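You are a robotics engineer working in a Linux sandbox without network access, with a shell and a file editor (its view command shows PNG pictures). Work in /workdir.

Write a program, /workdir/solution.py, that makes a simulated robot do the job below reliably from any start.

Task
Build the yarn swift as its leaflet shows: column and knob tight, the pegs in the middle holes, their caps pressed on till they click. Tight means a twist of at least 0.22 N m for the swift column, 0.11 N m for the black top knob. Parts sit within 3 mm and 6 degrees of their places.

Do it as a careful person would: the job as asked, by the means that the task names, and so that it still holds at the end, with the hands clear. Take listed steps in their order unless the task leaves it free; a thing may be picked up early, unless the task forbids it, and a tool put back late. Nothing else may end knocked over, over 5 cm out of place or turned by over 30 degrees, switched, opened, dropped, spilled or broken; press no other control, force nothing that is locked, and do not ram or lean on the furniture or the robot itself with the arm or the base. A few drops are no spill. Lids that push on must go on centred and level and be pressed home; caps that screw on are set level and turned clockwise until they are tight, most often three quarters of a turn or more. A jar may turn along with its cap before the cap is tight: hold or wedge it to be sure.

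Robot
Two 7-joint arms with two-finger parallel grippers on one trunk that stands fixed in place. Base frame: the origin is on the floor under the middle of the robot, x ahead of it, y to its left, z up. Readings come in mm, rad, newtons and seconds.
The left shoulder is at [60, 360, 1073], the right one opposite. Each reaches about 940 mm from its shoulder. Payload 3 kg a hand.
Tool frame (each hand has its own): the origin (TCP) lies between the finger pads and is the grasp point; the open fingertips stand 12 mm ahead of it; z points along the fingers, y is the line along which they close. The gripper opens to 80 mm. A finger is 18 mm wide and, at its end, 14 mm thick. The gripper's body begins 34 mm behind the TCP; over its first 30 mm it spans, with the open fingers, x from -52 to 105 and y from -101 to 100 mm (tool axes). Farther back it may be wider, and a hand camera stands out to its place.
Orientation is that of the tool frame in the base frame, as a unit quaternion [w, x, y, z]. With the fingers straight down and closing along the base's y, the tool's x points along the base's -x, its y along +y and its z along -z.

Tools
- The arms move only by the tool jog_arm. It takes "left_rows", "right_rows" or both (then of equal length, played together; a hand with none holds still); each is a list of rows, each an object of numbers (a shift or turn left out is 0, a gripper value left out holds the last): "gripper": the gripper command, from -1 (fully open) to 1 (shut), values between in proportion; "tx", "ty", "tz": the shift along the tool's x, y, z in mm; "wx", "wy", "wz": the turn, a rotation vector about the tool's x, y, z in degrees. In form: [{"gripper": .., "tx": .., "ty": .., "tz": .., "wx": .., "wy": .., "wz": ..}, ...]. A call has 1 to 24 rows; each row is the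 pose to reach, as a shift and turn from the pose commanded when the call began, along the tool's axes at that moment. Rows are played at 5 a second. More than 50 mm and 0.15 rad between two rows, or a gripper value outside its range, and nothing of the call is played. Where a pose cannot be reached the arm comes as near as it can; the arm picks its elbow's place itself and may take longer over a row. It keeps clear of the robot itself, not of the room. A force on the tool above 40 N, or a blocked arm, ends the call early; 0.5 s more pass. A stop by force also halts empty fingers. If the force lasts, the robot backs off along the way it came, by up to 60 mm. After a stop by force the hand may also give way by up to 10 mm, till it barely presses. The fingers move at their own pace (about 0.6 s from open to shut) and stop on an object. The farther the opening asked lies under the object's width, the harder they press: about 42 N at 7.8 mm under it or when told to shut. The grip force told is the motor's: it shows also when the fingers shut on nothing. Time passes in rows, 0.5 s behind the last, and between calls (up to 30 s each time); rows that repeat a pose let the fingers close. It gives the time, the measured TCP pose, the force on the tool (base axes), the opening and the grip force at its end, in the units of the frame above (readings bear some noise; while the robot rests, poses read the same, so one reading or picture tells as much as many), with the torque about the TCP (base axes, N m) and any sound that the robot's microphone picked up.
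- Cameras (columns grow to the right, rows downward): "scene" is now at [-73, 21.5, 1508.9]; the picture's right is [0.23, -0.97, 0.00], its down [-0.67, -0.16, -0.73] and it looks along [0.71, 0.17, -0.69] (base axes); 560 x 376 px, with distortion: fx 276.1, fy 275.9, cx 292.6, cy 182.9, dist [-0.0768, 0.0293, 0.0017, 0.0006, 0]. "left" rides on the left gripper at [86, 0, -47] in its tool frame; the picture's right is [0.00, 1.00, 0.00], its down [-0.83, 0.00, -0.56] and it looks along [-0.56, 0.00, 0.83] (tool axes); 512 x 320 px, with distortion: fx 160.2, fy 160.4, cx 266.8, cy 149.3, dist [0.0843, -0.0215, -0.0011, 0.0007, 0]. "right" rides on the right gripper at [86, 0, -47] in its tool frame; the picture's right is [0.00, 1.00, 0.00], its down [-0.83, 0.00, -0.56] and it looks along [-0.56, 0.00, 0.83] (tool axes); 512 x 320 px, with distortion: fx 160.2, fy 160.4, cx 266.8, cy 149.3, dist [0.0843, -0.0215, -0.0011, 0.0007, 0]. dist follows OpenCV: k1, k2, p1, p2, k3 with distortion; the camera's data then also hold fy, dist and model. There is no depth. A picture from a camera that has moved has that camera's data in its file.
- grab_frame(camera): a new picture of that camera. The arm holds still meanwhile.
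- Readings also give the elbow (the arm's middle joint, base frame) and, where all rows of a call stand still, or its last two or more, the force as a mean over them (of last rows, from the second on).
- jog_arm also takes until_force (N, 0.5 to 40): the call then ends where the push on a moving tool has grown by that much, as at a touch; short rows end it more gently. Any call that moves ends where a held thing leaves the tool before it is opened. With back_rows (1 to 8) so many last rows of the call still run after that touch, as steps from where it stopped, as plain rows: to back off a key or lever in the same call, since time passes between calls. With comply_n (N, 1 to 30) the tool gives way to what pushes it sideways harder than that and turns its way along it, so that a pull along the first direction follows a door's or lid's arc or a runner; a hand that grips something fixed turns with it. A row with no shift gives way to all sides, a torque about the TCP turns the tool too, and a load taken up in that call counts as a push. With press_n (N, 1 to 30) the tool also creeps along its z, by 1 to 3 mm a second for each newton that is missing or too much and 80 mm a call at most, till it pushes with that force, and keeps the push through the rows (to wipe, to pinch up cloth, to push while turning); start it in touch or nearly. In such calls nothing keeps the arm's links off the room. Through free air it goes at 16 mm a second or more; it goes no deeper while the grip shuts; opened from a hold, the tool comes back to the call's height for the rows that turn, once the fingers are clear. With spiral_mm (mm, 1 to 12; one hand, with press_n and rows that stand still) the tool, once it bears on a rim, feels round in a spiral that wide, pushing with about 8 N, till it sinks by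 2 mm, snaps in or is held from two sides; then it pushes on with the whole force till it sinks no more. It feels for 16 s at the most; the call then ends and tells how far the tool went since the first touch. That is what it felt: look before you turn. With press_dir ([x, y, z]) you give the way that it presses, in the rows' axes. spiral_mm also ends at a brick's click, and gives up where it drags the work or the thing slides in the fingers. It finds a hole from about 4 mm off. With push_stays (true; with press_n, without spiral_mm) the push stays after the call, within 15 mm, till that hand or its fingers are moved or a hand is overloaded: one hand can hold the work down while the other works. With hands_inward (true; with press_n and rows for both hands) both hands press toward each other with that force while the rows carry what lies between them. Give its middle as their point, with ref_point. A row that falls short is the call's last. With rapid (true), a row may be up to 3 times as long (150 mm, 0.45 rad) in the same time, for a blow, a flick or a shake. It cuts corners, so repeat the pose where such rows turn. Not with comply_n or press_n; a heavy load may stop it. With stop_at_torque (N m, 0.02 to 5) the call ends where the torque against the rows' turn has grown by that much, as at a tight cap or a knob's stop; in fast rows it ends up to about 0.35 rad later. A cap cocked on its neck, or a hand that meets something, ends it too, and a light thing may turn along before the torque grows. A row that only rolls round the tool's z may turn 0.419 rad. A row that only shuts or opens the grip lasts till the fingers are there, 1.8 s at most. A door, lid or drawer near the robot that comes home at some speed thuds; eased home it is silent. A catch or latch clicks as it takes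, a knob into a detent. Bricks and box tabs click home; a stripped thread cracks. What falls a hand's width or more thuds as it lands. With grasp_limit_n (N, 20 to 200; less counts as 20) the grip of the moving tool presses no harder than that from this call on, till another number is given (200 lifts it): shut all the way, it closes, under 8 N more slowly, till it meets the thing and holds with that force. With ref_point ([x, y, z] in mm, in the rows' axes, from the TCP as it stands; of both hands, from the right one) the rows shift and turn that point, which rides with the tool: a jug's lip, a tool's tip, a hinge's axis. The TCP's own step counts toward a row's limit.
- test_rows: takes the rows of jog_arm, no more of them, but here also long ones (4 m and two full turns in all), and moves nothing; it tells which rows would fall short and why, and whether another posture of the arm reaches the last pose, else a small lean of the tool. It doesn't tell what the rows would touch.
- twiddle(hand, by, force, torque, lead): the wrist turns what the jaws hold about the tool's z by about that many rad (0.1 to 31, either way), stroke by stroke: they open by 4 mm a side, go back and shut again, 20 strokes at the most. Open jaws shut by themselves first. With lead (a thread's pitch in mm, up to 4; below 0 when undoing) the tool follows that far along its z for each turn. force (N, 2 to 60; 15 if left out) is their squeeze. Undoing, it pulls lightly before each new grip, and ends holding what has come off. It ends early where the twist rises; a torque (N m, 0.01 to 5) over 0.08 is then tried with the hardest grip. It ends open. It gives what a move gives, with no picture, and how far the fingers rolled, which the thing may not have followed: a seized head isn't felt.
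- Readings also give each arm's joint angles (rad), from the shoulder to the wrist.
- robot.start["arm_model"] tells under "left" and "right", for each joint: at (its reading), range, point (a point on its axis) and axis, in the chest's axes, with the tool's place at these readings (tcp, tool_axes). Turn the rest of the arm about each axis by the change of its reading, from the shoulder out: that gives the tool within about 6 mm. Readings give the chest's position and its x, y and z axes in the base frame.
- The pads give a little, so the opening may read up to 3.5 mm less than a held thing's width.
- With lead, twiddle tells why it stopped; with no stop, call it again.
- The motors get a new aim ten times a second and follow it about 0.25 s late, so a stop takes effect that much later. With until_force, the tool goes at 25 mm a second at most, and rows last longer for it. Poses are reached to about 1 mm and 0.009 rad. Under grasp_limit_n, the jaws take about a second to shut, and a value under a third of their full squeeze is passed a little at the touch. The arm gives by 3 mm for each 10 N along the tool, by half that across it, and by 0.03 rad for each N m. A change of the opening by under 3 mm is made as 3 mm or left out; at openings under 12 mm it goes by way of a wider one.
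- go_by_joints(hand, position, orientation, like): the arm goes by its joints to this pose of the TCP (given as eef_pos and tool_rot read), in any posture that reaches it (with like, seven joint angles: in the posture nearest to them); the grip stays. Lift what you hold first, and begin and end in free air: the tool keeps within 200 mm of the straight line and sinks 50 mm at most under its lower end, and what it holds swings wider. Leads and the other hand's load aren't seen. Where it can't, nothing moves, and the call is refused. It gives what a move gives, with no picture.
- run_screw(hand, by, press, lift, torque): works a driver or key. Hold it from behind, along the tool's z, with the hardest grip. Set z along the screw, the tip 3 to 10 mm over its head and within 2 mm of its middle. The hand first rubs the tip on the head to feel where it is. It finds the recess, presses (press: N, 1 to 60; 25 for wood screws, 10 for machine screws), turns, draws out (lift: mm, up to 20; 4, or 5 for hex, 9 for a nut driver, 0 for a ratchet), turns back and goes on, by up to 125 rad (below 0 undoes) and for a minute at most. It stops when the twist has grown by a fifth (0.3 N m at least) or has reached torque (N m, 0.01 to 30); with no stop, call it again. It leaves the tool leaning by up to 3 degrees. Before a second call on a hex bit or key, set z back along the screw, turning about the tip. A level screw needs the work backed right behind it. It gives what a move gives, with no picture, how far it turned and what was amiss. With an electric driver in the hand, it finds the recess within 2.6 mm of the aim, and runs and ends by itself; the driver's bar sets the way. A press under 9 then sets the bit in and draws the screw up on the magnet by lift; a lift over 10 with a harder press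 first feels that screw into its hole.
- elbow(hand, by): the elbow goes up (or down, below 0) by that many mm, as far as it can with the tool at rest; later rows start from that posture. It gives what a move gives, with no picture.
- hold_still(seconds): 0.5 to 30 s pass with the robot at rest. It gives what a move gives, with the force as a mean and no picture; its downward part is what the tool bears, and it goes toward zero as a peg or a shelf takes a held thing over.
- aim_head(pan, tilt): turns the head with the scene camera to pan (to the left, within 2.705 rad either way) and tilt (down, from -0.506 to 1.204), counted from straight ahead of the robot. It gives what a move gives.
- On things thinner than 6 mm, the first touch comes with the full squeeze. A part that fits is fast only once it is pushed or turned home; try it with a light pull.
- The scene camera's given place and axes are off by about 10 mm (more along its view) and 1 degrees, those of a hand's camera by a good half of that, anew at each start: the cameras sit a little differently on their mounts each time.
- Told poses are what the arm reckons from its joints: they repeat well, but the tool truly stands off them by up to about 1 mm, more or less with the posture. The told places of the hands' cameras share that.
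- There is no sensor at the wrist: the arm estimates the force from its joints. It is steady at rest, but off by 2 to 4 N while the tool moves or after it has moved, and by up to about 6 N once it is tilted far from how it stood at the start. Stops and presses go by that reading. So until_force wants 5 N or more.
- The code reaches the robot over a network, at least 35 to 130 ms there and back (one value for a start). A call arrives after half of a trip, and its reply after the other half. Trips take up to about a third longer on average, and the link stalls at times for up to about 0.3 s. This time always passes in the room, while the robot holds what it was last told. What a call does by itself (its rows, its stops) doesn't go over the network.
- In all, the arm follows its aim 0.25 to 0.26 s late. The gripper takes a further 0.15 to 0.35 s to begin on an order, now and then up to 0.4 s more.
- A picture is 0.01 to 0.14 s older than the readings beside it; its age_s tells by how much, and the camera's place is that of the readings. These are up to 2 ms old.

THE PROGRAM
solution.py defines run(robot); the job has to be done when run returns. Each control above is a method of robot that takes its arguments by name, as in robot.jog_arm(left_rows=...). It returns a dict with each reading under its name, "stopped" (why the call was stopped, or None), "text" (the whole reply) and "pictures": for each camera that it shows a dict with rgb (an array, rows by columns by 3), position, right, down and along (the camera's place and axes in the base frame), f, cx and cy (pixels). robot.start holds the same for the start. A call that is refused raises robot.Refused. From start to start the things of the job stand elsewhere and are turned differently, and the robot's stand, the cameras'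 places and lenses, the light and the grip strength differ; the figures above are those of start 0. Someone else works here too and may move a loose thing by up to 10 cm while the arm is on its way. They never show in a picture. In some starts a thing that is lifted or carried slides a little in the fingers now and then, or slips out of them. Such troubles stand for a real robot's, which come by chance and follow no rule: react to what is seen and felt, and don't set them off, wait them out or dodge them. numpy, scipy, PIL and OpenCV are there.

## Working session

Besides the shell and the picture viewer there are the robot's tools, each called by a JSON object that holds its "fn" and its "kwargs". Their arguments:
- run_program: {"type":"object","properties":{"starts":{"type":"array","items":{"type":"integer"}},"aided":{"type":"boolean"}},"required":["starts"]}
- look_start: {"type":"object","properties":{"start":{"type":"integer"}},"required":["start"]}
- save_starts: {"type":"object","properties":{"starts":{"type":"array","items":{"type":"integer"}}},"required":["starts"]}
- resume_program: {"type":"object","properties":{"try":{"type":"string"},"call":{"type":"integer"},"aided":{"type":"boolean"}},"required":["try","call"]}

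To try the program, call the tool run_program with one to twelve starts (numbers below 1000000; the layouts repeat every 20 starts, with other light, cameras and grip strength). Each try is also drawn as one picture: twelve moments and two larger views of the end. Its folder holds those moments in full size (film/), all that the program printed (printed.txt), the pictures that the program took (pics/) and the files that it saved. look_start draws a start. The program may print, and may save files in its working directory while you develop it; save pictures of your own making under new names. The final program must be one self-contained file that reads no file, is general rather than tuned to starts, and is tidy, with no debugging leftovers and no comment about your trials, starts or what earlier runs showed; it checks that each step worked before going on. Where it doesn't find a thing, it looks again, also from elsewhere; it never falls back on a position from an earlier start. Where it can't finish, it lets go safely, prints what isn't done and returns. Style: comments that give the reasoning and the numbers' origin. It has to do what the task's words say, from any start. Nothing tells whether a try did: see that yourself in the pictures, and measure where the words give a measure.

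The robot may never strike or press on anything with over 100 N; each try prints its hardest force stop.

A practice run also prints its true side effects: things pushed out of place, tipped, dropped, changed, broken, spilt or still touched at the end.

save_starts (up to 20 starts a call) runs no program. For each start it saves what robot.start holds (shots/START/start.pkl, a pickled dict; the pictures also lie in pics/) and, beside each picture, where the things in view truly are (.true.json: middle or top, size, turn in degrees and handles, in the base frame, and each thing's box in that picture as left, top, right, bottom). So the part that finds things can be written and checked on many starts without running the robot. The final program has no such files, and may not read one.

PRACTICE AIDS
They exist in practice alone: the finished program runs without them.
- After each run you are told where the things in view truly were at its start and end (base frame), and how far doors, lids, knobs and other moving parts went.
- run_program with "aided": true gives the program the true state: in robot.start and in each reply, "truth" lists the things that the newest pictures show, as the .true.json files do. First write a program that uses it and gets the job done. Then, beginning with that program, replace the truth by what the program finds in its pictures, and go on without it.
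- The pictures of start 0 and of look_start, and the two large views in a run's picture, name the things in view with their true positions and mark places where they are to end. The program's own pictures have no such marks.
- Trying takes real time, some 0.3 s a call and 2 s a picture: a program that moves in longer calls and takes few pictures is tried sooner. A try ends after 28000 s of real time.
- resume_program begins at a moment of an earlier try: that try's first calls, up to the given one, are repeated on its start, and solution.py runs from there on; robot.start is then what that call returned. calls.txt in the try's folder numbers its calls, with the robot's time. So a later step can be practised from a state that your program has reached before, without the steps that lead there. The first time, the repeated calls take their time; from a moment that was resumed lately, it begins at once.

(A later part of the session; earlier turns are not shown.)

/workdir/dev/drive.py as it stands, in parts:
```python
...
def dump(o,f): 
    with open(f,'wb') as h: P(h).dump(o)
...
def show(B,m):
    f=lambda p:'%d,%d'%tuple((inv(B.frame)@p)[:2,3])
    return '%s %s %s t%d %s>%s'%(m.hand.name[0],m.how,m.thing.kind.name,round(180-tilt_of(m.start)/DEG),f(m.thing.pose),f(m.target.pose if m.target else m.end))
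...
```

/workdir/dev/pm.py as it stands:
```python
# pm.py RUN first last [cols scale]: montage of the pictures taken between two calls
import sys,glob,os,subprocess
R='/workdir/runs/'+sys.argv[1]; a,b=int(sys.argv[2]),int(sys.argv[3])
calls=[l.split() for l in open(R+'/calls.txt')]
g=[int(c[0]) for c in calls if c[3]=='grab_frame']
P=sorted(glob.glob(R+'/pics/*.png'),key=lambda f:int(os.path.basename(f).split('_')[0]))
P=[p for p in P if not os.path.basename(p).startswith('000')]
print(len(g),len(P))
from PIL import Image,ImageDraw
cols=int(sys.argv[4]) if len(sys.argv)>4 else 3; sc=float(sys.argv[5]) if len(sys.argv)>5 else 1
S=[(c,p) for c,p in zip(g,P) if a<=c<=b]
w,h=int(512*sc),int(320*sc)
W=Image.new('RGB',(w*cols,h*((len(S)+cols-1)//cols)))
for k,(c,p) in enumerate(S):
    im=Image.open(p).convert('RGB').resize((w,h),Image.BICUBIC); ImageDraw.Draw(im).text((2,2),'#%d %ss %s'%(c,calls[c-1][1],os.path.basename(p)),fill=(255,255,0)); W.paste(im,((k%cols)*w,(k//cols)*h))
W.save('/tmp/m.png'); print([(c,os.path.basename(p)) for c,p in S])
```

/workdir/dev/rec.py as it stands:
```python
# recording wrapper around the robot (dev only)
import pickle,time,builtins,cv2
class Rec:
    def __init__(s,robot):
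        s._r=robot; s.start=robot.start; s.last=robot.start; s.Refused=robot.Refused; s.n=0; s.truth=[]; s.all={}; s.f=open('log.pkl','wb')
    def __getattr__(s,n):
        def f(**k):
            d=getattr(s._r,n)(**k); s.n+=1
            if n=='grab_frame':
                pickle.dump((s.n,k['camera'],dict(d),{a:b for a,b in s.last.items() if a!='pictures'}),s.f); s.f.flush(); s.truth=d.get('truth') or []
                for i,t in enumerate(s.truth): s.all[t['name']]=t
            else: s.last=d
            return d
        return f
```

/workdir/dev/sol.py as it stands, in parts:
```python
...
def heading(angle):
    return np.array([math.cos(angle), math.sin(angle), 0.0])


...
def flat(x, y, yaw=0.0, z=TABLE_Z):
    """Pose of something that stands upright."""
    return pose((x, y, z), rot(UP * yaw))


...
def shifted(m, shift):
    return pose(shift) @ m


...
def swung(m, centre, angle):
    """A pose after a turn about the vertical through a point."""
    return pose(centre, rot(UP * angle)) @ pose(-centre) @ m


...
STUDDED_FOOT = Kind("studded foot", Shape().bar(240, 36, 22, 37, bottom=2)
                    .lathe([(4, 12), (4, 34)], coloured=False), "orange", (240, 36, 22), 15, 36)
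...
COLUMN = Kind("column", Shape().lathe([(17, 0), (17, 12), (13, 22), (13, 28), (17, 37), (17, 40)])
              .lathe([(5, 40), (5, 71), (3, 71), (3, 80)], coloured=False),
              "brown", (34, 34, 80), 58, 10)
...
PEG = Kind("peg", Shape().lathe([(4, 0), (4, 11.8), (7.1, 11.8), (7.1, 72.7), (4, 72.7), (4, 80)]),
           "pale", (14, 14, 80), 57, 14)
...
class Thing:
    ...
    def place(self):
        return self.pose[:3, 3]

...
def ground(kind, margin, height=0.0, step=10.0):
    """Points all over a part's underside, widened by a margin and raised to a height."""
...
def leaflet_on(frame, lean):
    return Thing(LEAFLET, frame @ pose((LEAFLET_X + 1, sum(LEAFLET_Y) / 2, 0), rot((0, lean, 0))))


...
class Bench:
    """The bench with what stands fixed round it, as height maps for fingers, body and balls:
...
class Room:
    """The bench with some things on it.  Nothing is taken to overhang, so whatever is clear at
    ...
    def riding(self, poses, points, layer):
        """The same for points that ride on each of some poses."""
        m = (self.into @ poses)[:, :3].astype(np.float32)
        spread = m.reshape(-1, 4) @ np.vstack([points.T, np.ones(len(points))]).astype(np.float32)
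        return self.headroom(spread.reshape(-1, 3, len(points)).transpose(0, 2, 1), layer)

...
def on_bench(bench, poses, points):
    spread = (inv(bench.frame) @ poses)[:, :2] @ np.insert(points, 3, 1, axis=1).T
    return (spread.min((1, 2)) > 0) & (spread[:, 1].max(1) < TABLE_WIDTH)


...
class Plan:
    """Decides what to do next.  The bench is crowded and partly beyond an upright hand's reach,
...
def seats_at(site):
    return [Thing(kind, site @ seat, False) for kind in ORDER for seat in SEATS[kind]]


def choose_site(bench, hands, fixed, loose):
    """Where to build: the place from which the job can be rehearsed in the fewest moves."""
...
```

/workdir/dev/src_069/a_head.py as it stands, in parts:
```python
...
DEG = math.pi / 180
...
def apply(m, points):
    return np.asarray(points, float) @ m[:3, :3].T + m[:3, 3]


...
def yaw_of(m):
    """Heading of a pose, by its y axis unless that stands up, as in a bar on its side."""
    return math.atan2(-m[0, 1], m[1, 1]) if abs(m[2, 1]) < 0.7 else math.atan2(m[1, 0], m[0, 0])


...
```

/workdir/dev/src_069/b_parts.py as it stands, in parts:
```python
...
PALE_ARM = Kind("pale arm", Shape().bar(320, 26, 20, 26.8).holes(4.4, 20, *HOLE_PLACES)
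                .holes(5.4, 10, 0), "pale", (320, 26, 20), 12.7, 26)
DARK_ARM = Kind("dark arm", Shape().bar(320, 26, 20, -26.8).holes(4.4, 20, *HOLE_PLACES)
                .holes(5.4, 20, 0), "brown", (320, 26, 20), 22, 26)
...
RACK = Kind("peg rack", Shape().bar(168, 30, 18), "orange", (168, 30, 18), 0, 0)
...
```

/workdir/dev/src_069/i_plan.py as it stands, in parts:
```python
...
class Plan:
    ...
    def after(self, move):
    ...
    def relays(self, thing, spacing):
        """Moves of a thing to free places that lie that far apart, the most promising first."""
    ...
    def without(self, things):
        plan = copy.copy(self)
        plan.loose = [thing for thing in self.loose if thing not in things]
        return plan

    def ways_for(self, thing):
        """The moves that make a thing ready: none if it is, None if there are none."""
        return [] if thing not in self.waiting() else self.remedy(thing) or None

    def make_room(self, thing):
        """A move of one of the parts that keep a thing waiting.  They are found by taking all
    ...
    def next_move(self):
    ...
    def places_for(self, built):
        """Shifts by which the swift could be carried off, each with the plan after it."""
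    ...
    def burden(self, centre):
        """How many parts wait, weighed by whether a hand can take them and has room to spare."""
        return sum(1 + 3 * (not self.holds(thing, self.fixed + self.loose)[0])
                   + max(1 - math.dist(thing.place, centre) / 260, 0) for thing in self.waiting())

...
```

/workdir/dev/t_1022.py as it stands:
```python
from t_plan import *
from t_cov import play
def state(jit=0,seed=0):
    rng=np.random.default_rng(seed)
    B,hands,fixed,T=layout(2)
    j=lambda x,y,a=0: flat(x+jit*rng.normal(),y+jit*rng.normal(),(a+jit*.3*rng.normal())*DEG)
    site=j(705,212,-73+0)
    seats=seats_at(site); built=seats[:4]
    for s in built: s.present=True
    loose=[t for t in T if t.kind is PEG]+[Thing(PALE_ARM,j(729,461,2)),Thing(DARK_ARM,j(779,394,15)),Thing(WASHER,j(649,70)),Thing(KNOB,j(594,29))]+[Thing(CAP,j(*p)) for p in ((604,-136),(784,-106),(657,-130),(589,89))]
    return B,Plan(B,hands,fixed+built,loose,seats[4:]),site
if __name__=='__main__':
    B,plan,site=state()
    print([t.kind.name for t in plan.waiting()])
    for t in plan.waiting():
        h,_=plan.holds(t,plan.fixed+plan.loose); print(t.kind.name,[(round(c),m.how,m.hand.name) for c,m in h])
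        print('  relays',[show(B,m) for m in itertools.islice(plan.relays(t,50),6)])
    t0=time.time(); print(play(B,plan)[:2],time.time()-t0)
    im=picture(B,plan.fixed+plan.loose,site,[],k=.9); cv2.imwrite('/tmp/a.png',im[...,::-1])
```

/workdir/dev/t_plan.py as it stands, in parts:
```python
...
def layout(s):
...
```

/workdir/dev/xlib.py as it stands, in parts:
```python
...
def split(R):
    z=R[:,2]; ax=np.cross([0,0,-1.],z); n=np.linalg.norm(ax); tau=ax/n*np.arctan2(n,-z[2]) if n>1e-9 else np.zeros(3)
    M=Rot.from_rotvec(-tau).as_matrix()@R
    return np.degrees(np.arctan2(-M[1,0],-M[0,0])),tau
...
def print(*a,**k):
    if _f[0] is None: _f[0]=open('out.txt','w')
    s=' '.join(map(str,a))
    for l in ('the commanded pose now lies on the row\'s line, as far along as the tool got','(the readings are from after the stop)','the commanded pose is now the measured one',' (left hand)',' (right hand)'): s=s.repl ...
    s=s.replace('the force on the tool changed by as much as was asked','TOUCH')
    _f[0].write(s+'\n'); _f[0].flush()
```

View /tmp/m.png

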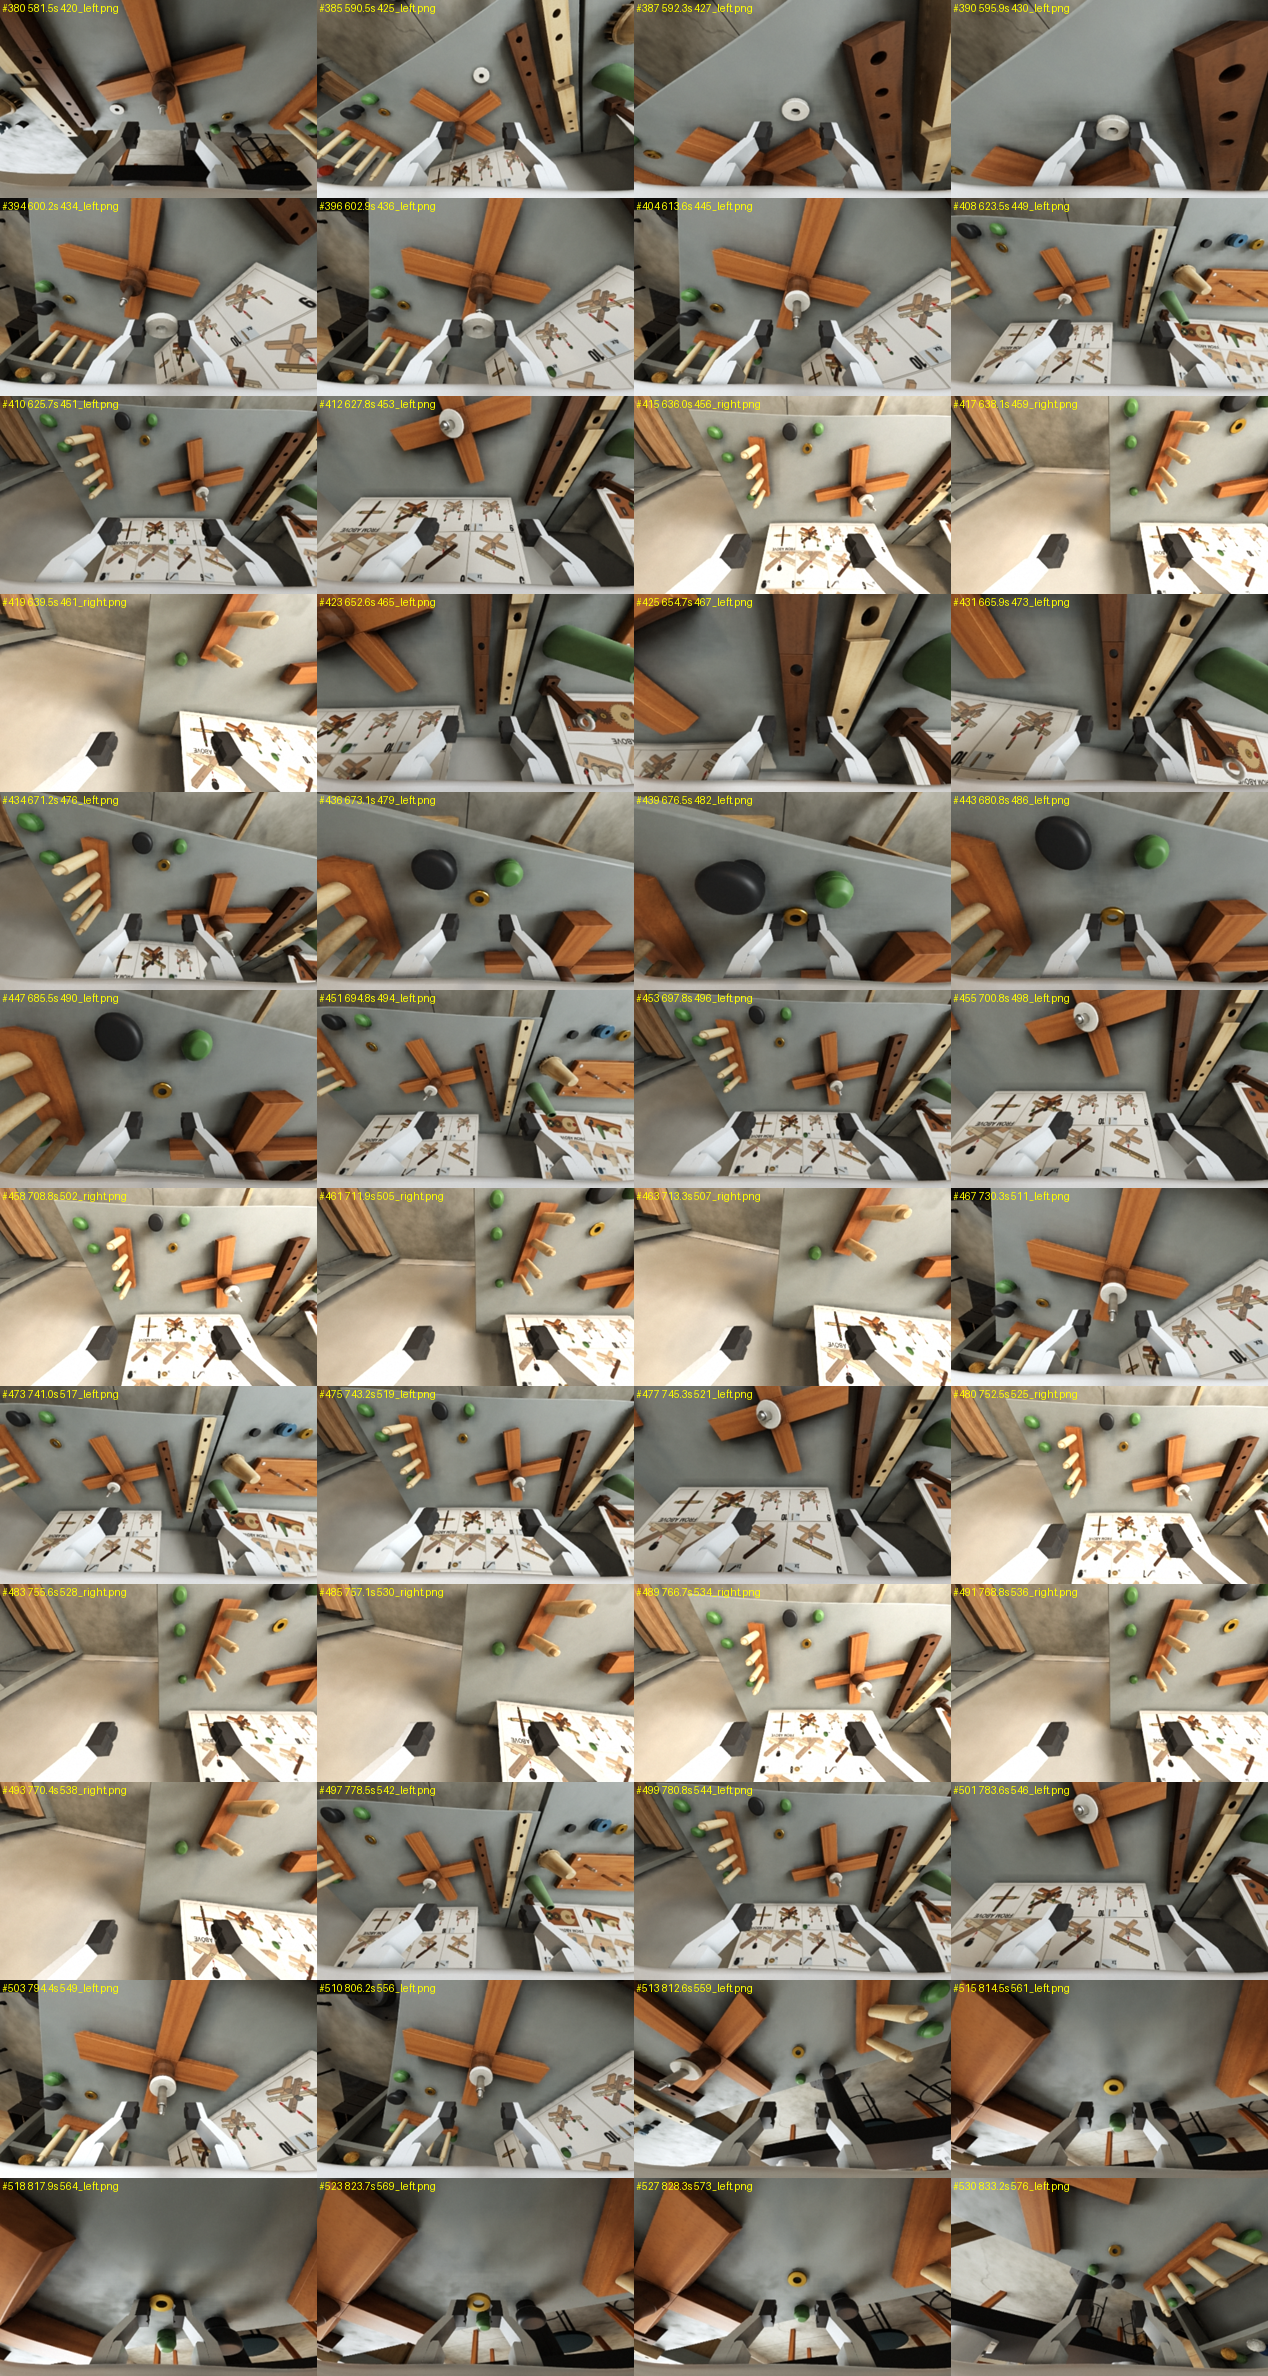

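View /tmp/a.png

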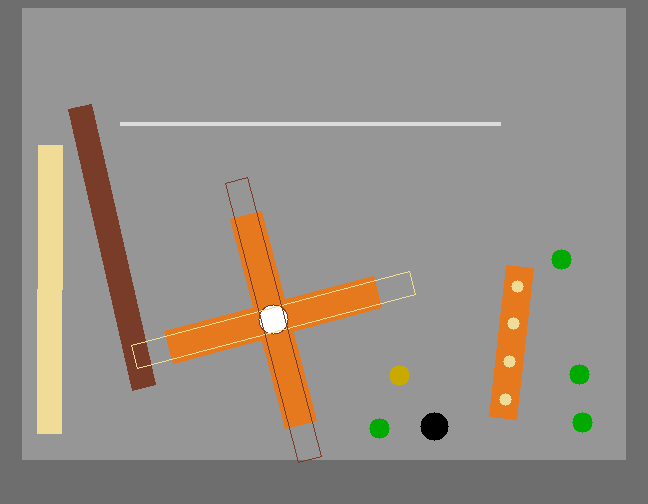

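```bash
cd /workdir/dev && cat pl.sh && cat t_run.py | head -40 && cat drive.py | head -120; nproc
```

```text
export OMP_NUM_THREADS=1; (timeout 540 python3 t_plan.py 0 2 4 6 8 10 12 14 16 18 > /tmp/a.txt 2>&1 &  timeout 540 python3 t_plan.py 1 3 5 7 9 11 13 15 17 19 > /tmp/b.txt 2>&1; wait); cat /tmp/a.txt /tmp/b.txt | sort -n | sed 's/ carry / /g; s/ t0 / /g'; python3 mont.py /workdir/view/a.png 5 1 0 ../view/p[01]?.png
from drive import *
import glob,builtins
print=builtins.print
def rundir(s): return sorted(glob.glob(f'/workdir/runs/*{s}*'))[-1]
def state(s,n='fail'): return undump(rundir(s)+f'/state_{n}.pkl')[0]
def entries(s):
    f=open(rundir(s)+'/log.pkl','rb')
    while True:
        try: yield pickle.load(f)
        except EOFError: return
def views(s,B,ns):
    out=[]
    for tag,c,d,last in entries(s):
        if tag in ns:
            h=H(c).read(last); h.mount=B.hands[HANDS.index(c)].mount; v=View(d['pictures'][c],h).balance(B.bench); v.truth=d.get('truth'); v.n=tag; out.append(v)
    return out
def piclist(s): return [(t,c) for t,c,_,_ in entries(s)]
# dev driver: runs the real Builder with logging, state dumps and truth comparisons
import resource,sys,os,time,pickle,traceback,io
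sys.path.insert(0,'/workdir/dev')
from vt import *
import sol
from rec import Rec
from xlib import print
KINDS={k.name:k for k in [*KN.values(),RACK,LEAFLET,BENCH,UNSEEN]}
class P(pickle.Pickler):
    def persistent_id(s,o):
        if isinstance(o,Kind): return o.name
        if isinstance(o,Rec): return 'robot'
def dump(o,f): 
    with open(f,'wb') as h: P(h).dump(o)
def undump(f,r=None):
    class U(pickle.Unpickler):
        def persistent_load(s,i): return r if i=='robot' else KINDS[i]
    return U(open(f,'rb')).load()
def f1(v): return '['+' '.join('%.1f'%x for x in v)+']'
def truth_of(r,kind,place):
    T=[t for t in r.truth or [] if KN.get(t['name'].split()[0]) is kind]
    if not T: return None
    t=min(T,key=lambda t:math.dist(t['centre'][:2],place[:2]))
    return t
def cmp(r,th):
    t=truth_of(r,th.kind,th.place)
    if t is None: return th.kind.name[:5]+' -'
    c=apply(th.pose,(0,0,th.kind.size[2]/2))
    s='%s d%s'%(th.kind.name[:5],f1([c[0]-t['centre'][0],c[1]-t['centre'][1],th.place[2]-t['foot_top_z'][0]]))
    if th.kind.is_bar: s+=' y%.1f'%(wrap(yaw_of(th.pose)-t['yaw']*DEG,math.pi)/DEG)
    if t['tilt'] or tilt_of(th.pose)>DEG: s+=' t%.0f/%s'%(tilt_of(th.pose)/DEG,t['tilt'])
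    return s
def show(B,m):
    f=lambda p:'%d,%d'%tuple((inv(B.frame)@p)[:2,3])
    return '%s %s %s t%d %s>%s'%(m.hand.name[0],m.how,m.thing.kind.name,round(180-tilt_of(m.start)/DEG),f(m.thing.pose),f(m.target.pose if m.target else m.end))
def wrapm(cls,name,before=None,after=None):
    f=getattr(cls,name)
    def g(s,*a,**k):
        if before: before(s,*a,**k)
        out=f(s,*a,**k)
        if after: after(s,out,*a,**k)
        return out
    setattr(cls,name,g)
VERB=set()
def tilted(r): return [(t['name'],t['centre'],t['tilt']) for t in r.all.values() if t['tilt']>3]
def instrument(r):
    sol.print=print
    for n in ('mount','carry','drag','lift'): wrapm(Builder,n,before=lambda s,m:print('#%d t=%.0f'%(r.n,r.last['time_s']),show(s.bench,m)))
    wrapm(Builder,'finish',before=lambda s,p:print('#%d t=%.0f finish'%(r.n,r.last['time_s']),p.kind.name))
    def sup(s,v,t):
        e=Evidence(v,t,s.scene()); return '%.2f*%.2f/%d'%(e.edges,e.colour,e.seen)
    wrapm(Builder,'refit',after=lambda s,o,v,t,*a:'fit' in VERB and print('   refit',cmp(r,t),sup(s,v,t)))
    wrapm(Builder,'refit_swift',after=lambda s,o,v,*k:'fit' in VERB and print('   swift',' '.join(cmp(r,t)+' '+sup(s,v,t) for t in (k or s.swift.built()[:1]+s.swift.built()[1:][-2:])),'LEANING' if s.swift.leaning else ''))
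    def lal(s,v,h,**k):
        t=v.load[0]; 'fit' in VERB and print('   load',cmp(r,t),'in hand',f1(h.load.pose[:3,3]),sup(s,[v],t))
    wrapm(Builder,'look_at_load',after=lal)
    def lu(s,c,h,seat,near):
        b=s.swift.bearer[seat]; v=Thing(h.load.kind,h.pose@h.load.pose)
        a,t=truth_of(r,v.kind,v.place),truth_of(r,(b if b.kind in(PEG,PALE_ARM,DARK_ARM,STUDDED_FOOT) and seat.kind is not DARK_ARM else s.swift.part(COLUMN)).kind,b.place)
        if a and t:
            goal=np.array(t['centre'][:2])
            if seat.kind is PEG:
                d=heading(t['yaw']*DEG)[:2]; goal=goal+115*d*np.sign(d@(seat.place[:2]-goal))
            e=np.r_[np.array(a['centre'][:2])+(c[:2,3]-h.pose[:2,3])-goal,0]
            print('   aim error (tool xy)',f1((e@c[:3,:3])[:2]),'tilts',a['tilt'],t['tilt'],'seat tilt %.1f'%(tilt_of(seat.pose)/DEG))
    wrapm(Builder,'line_up',after=lu)
    wrapm(Hand,'glide',after=lambda s,o,g,st,**k:'feel' in VERB and (s.load or s.opening<18 or s.lag()>1) and print('     glide z %.1f lag %.1f F%s op %.1f'%(s.pose[2,3]-745,s.lag(),f1(s.force),s.opening),(s.stopped or '')[:30]))
    wrapm(Builder,'feel_in',before=lambda s,*a:setattr(s,'_n',r.n),after=lambda s,o,h,c,d,se:print('   feel_in',o,'searches',r.n-s._n-1-len(d)))
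    wrapm(Hand,'mean_twist',after=lambda s,o,*a:print('     mean twist %.3f gf %.0f'%(o,r.last[s.name+'_grip_force'])))
    wrapm(Builder,'screw_home',after=lambda s,o,k:print('   screwed',cmp(r,k),cmp(r,s.swift.foot),'feet %.1f askew %.1f'%(yaw_of(inv(s.swift.site)@s.swift.foot.pose)/DEG,s.swift.askew()/DEG)))
    wrapm(Hand,'press',after=lambda s,o,*a:print('     pressed',o,f1(s.force),'z %.1f'%(s.pose[2,3]-745),s.stopped or ''))
    def snd(s,o,*a,**k):
        L=[l for l in r.last['text'].split('\n') if 'heard' in l or 'left the' in l or 'slid' in l or 'slip' in l]
        if L or (s.stopped and 'as much as' not in s.stopped): print('     !#%d'%r.n,(s.stopped or '')[:90],[l[:40] for l in L],'z %.0f op %.1f'%(s.pose[2,3]-745,s.opening))
    wrapm(Hand,'send',after=snd)
    wrapm(Builder,'lay_out',after=lambda B,o:print('prepared cpu %.0f'%time.process_time(),len(B.things),'things; site',f1([*(inv(B.bench.frame)@B.swift.site)[:2,3],yaw_of(inv(B.bench.frame)@B.swift.site)/DEG])))
    def sk(B,o,v,kind,*a):
        t=B.things[-1]; print('   #%d seek'%r.n,kind.name,'->',len(B.things)>B._c and (cmp(r,t),f1(apply(inv(B.bench.frame),t.middle)),'fallen' if t.fallen else '',t in B.swift.parts,sup(B,nearest_views(v,t),t)))
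    wrapm(Builder,'seek',before=lambda B,*a:setattr(B,'_c',len(B.things)),after=sk)
    wrapm(Builder,'take_stock',after=lambda B,o:print('   #%d stock; missing'%r.n,[k.name for k in B.missing(KIT)],'| tilted:',tilted(r)))
    wrapm(Builder,'inspect',after=lambda B,o:print('   inspected askew %.1f'%(B.swift.askew()/DEG),[cmp(r,p) for p in B.swift.parts if p.kind is PEG]))
    lg=Builder.let_go
    def lg2(B,h,k):
        t0,T=sol.tint,[]
        def t(v,p,s):
            o=t0(v,p,s); T.append(o); return o
        sol.tint=t
        try: lg(B,h,k)
        finally: sol.tint=t0
        if k is CAP: print('     let_go tints',' '.join('%.2f'%x for x in T),'capT',truth_of(r,CAP,h.pose[:3,3]) and truth_of(r,CAP,h.pose[:3,3])['tilt'])
    Builder.let_go=lg2
    step=Builder.step
    def st(B):
        dump((B,r.n),'state_%d.pkl'%r.n)
        try: step(B)
        except Exception as e:
            print('#%d TROUBLE'%r.n,repr(e)[:150],'@',[f.name for f in traceback.extract_tb(e.__traceback__) if f.name not in('g','st')][1:]); dump((B,r.n),'trouble_%d.pkl'%r.n)
            if not isinstance(e,Trouble): print(traceback.format_exc()[-900:])
            raise
    Builder.step=st
def dropper(r,drops,by_seat=False):
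    """opens the fingers in the middle of a loaded move; drops = list of (kind name, nth take of that kind, fraction)"""
    takes={}
    def count(B,o,m):
        k=m.thing.kind; takes[k.name]=takes.get(k.name,0)+1
        if by_seat: takes[k.name]=(m.how=='mount')*(1+sum(p.kind is k for p in B.swift.built()))
    wrapm(Builder,'take',after=count)
    send=Hand.send
    def s2(h,rows,**o):
        for d in drops:
            far=math.hypot(rows[-1].get('tx',0),rows[-1].get('ty',0))
            if h.load and h.load.kind.name==d[0] and takes.get(d[0])==d[1] and far>55 and len(rows)>3:
                drops.remove(d); k=int(d[2]*(len(rows)-3)); rows=[dict(x) for x in rows[:k+4]]; rows[k]['gripper']=1-(h.load.kind.grip_width+8)/40
                send(h,rows,**o); print('   DROP',d,'z %.0f'%(h.pose[2,3]-745)); h.stopped='dropped for the test'; return
        send(h,rows,**o)
    Hand.send=s2
def drive(robot,verb=(),drops=None,troubles=6,until=None):
    r=Rec(robot); VERB.update(verb); instrument(r); sol.MOST_TROUBLES=troubles
    if drops: dropper(r,drops,True)
    if until:
2
```

```bash
cd /workdir/dev && cat > t_1022b.py <<'EOF'
from t_1022 import *
B,plan,site=state()
pale=[t for t in plan.loose if t.kind is PALE_ARM][0]; dark=[t for t in plan.loose if t.kind is DARK_ARM][0]
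small=[t for t in plan.loose if not t.kind.is_bar and not t.racked]
for name,p in (('all',plan),('nosmall',plan.without(small))):
    t0=time.time(); print(name,'dark relays',[show(B,m)+'%d'%(yaw_of(m.target.pose)/DEG) for m in itertools.islice(p.relays(dark,45),12)],time.time()-t0)
    t0=time.time(); m=p.make_room(pale); print(name,m and show(B,m),time.time()-t0)
p=plan.without([dark]); print('nodark',[show(B,m) for m in p.ways_for(pale) or []])
EOF
OMP_NUM_THREADS=1 python t_1022b.py
```

```text
all dark relays ['[l carry dark  t0 235,570>230,570]15', '[l carry dark  t0 235,570>170,550]15', '[l carry dark  t0 235,570>210,510]-30', '[l drag dark  t0 235,570>330,590]15'] 0.3578341007232666
all None 0.9475457668304443
nosmall dark relays ['[l carry dark  t0 235,570>230,570]15', '[l carry dark  t0 235,570>170,550]15', '[l carry dark  t0 235,570>210,510]-30', '[l drag dark  t0 235,570>330,590]15'] 0.13718318939208984
nosmall None 0.6205222606658936
nodark ['[l drag pale  t0 188,639>190,570]']
```

```bash
cd /workdir/dev && cat > t_1022b.py <<'EOF'
from t_1022 import *
B,plan,site=state()
small=[t for t in plan.loose if not t.kind.is_bar and not t.racked]
def upto(p,n=6):
    out=[]
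    for _ in range(n):
        m=p.next_move()
        if m is None: return None
        out.append(m)
        if m.how=='mount': return out
        p=p.after(m)
built=[t for t in plan.fixed if t.kind is not RACK]
for name,p in (('all',plan),('nosmall',plan.without(small))):
    P=list(p.places_for(built)); print(name,len(P)); tried=[]
    for shift,q in P:
        if any(math.dist(shift,s)<35 for s in tried): continue
        tried.append(shift); t0=time.time(); o=upto(q)
        print('  ',apply(inv(B.frame),site[:3,3]+shift)[:2].round(),'burden %.2f'%q.burden(site[:3,3]+shift),o and ''.join(show(B,m) for m in o),'%.0fs'%(time.time()-t0),flush=True)
EOF
OMP_NUM_THREADS=1 timeout 500 python t_1022b.py
```

```text
all 10
   [150. 350.] burden 4.03 None 3s
   [150. 390.] burden 2.45 None 2s
   [190. 330.] burden 5.05 None 6s
   [190. 370.] burden 3.70 None 5s
nosmall 16
   [150. 310.] burden 1.00 None 1s
   [150. 350.] burden 1.00 None 1s
   [150. 390.] burden 1.03 None 1s
   [190. 290.] burden 2.31 [l carry dark  t0 235,570>30,330][l drag pale  t0 188,639>230,570]L 1s
   [190. 330.] burden 2.17 None 2s
   [190. 370.] burden 1.00 [l carry dark  t0 235,570>30,330][l drag pale  t0 188,639>230,570]L 1s
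```

```bash
cd /workdir/dev && mkdir -p mc && cat > t_mc.py <<'EOF'
# offline closed loop with noise and a mover: how often does the planner get stuck?
from t_plan import *
from drive import dump,undump
import builtins; print=builtins.print
def jig(rng,m,s,a): return shifted(swung(m,m[:3,3],rng.normal(0,a)*DEG),(*rng.normal(0,s,2),0))
def world(s,seed):
    rng=np.random.default_rng(1000*s+seed); B,hands,fixed,T=layout(s)
    fr=jig(rng,B.frame,1.5,.15); B=Bench(fr,leaflet_on(fr,rng.uniform(7,14)*DEG),2.0)
    for t in T:
        if t.kind is not PEG: t.pose=jig(rng,t.pose,1.5,.4) if t.kind.is_bar else flat(*(t.place[:2]+rng.normal(0,1.2,2)),0)
    return B,hands,fixed,T
def mover(rng,B,plan,t):
    room=Room(B.tight,[x for x in plan.fixed+plan.loose if x is not t])
    for _ in range(50):
        m=shifted(jig(rng,t.pose,0,0),rng.uniform(30,90)*heading(rng.uniform(0,6.28))); P=ground(t.kind,6,1)
        if room.riding(m[None],P,0)[0]>0 and on_bench(B,m[None],P)[0] and apply(inv(B.frame),m[:3,3])[0]<350: return m
    return t.pose
def loop(rng,B,plan,tag,move_at):
    out=[]
    while plan.loose and len(out)<45:
        m=plan.next_move()
        if m is None:
            dump(plan,f'mc/{tag}.pkl'); return False,out,plan
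        if len(out)==move_at and not m.thing.racked:
            new=Thing(m.thing.kind,mover(rng,B,plan,m.thing)); plan=copy.copy(plan); plan.loose=[new if x is m.thing else x for x in plan.loose]; out.append('M'); continue
        out.append('.' if m.how=='mount' else m.how[0])
        if m.how!='mount': m.target.pose=jig(rng,m.target.pose,*((1.5,.8) if m.how=='drag' else (.8,.3)))
        plan=plan.after(m)
        if m.how=='mount' and m.thing.kind in (STUDDED_FOOT,COLUMN):
            c=plan.fixed[1].pose; d=jig(rng,c,1.5,1.5)@inv(c); mv=lambda T:[t if t.kind is RACK else Thing(t.kind,d@t.pose,t.present) for t in T]
            plan=Plan(B,plan.hands,mv(plan.fixed),plan.loose,mv(plan.seats))
    return not plan.loose,out,plan
if __name__=='__main__':
    for a in sys.argv[1:]:
        s,seed=map(int,a.split(':')); B,hands,fixed,T=world(s,seed); t0=time.time(); site=choose_site(B,hands,fixed,T); r=inv(B.frame)@site; t1=time.time()
        for k in range(3):
            rng=np.random.default_rng([s,seed,k]); t0=time.time()
            ok,out,plan=loop(rng,B,Plan(B,hands,fixed,T,seats_at(site)),f'{s}_{seed}_{k}',rng.integers(14) if k else -1)
            print(s,seed,k,'ok  ' if ok else 'FAIL '+plan.seats[0].kind.name,'site %d,%d,%d'%(*r[:2,3],round(yaw_of(r)/DEG)),''.join(out),'%.0fs'%(time.time()-t0),flush=True)
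EOF
sed -n '/^def leaflet_on/,/^$/p' sol.py; cp sol.py sol_069.py
export OMP_NUM_THREADS=1
(nohup python t_mc.py 2:1 2:2 2:3 0:1 4:1 6:1 8:1 10:1 12:1 14:1 16:1 18:1 0:2 4:2 6:2 8:2 10:2 12:2 14:2 16:2 18:2 > mc/a.txt 2>&1 &)
(nohup python t_mc.py 1:1 3:1 5:1 7:1 9:1 11:1 13:1 15:1 17:1 19:1 1:2 3:2 5:2 7:2 9:2 11:2 13:2 15:2 17:2 19:2 > mc/b.txt 2>&1 &)
sleep 100; cat mc/a.txt mc/b.txt
```

```text
def leaflet_on(frame, lean):
    return Thing(LEAFLET, frame @ pose((LEAFLET_X + 1, sum(LEAFLET_Y) / 2, 0), rot((0, lean, 0))))

2 1 0 FAIL pale arm site 180,400,165 cccccc.c...d 11s
2 1 1 FAIL pale arm site 180,400,165 ccccccM....d 10s
2 1 2 ok   site 180,400,165 ccMccc....dcd............ 10s
1 1 0 ok   site 180,340,30 ccdcc.d..c............. 5s
1 1 1 ok   site 180,340,30 ccdccMd.c..c............. 6s
1 1 2 ok   site 180,340,30 ccdcc.dc.....M.......... 5s
3 1 0 ok   site 180,340,0 cccc.d....d........... 10s
3 1 1 ok   site 180,340,0 cccc.M....d........... 10s
3 1 2 ok   site 180,340,0 cccc.d....Md........... 10s
```

```bash
cd /workdir && cat runs/069_start1012/printed.txt | cut -c1-200; grep -c . runs/069_start1012/calls.txt; python dev/pm.py 069_start1012 100 190 4 0.62
```

```text
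Trouble: the cross foot doesn't go flush.
Trouble: the right hand was stopped: stopped in row 4 (right hand): the held thing left the tool; the commanded pose is now the measured one.
Trouble: the column is nowhere to be seen.
Trouble: the column is nowhere to be seen.
Trouble: the column is nowhere to be seen.
Trouble: the column is nowhere to be seen.
Trouble: the column is nowhere to be seen.
Not done: the column isn't on; the white ring isn't on; the pale arm isn't on; the dark arm isn't on; the brass washer isn't on; the black knob isn't on; the peg isn't on; the peg isn't on; the peg is
786
255 255
[(100, '119_right.png'), (104, '124_right.png'), (108, '128_right.png'), (112, '133_left.png'), (114, '135_left.png'), (117, '138_left.png'), (121, '143_left.png'), (125, '147_left.png'), (130, '153_right.png'), (132, '155_right.png'), (138, '162_right.png'), (142, '167_left.png'), (144, '169_left.png'), (147, '172_left.png'), (151, '177_left.png'), (153, '179_left.png')]
```

```bash
cd /workdir && awk '$4!="jog_arm" && $1>150 && $1<330 {printf "%s:%s:%s ",$1,$2,substr($4,1,4)}' runs/069_start1012/calls.txt; ls runs/069_start1012/film; python dev/pm.py 069_start1012 225 290 4 0.62
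```

```text
151:276.8:grab 153:279.5:grab 233:401.8:grab 235:404.2:grab 237:406.4:grab 240:413.4:grab 242:415.5:grab 244:417.4:grab 248:428.2:grab 251:433.2:grab 253:434.9:grab 256:439.1:grab 262:446.8:grab 264:449.1:grab 266:451.2:grab 268:456.0:elbo 271:459.7:grab 273:462.1:grab 275:464.2:grab 278:480.3:grab 280:483.6:grab 281:484.7:elbo 283:488.0:grab 284:489.3:elbo 286:492.6:grab 289:503.5:grab 291:506.0:grab 294:513.8:grab 296:515.5:grab 298:518.8:grab 300:520.7:grab 302:530.7:elbo 304:534.7:grab 306:538.0:grab 308:542.1:grab 309:543.5:elbo 311:546.8:grab 313:555.9:grab 315:557.8:grab 318:564.8:grab 320:567.2:grab 322:569.0:grab 325:582.0:grab 327:585.3:grab 328:586.7:elbo 00_0s.png
01_41s.png
02_126s.png
03_182s.png
04_258s.png
05_358s.png
06_558s.png
07_774s.png
08_955s.png
09_1124s.png
10_1386s.png
11_1599s.png
255 255
[(233, '266_left.png'), (235, '268_left.png'), (237, '270_left.png'), (240, '273_right.png'), (242, '275_right.png'), (244, '277_right.png'), (248, '282_right.png'), (251, '285_right.png'), (253, '287_right.png'), (256, '290_right.png'), (262, '297_right.png'), (264, '299_right.png'), (266, '301_right.png'), (271, '306_left.png'), (273, '308_left.png'), (275, '310_left.png'), (278, '314_right.png'), (280, '316_right.png'), (283, '319_right.png'), (286, '322_right.png'), (289, '326_right.png')]
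```

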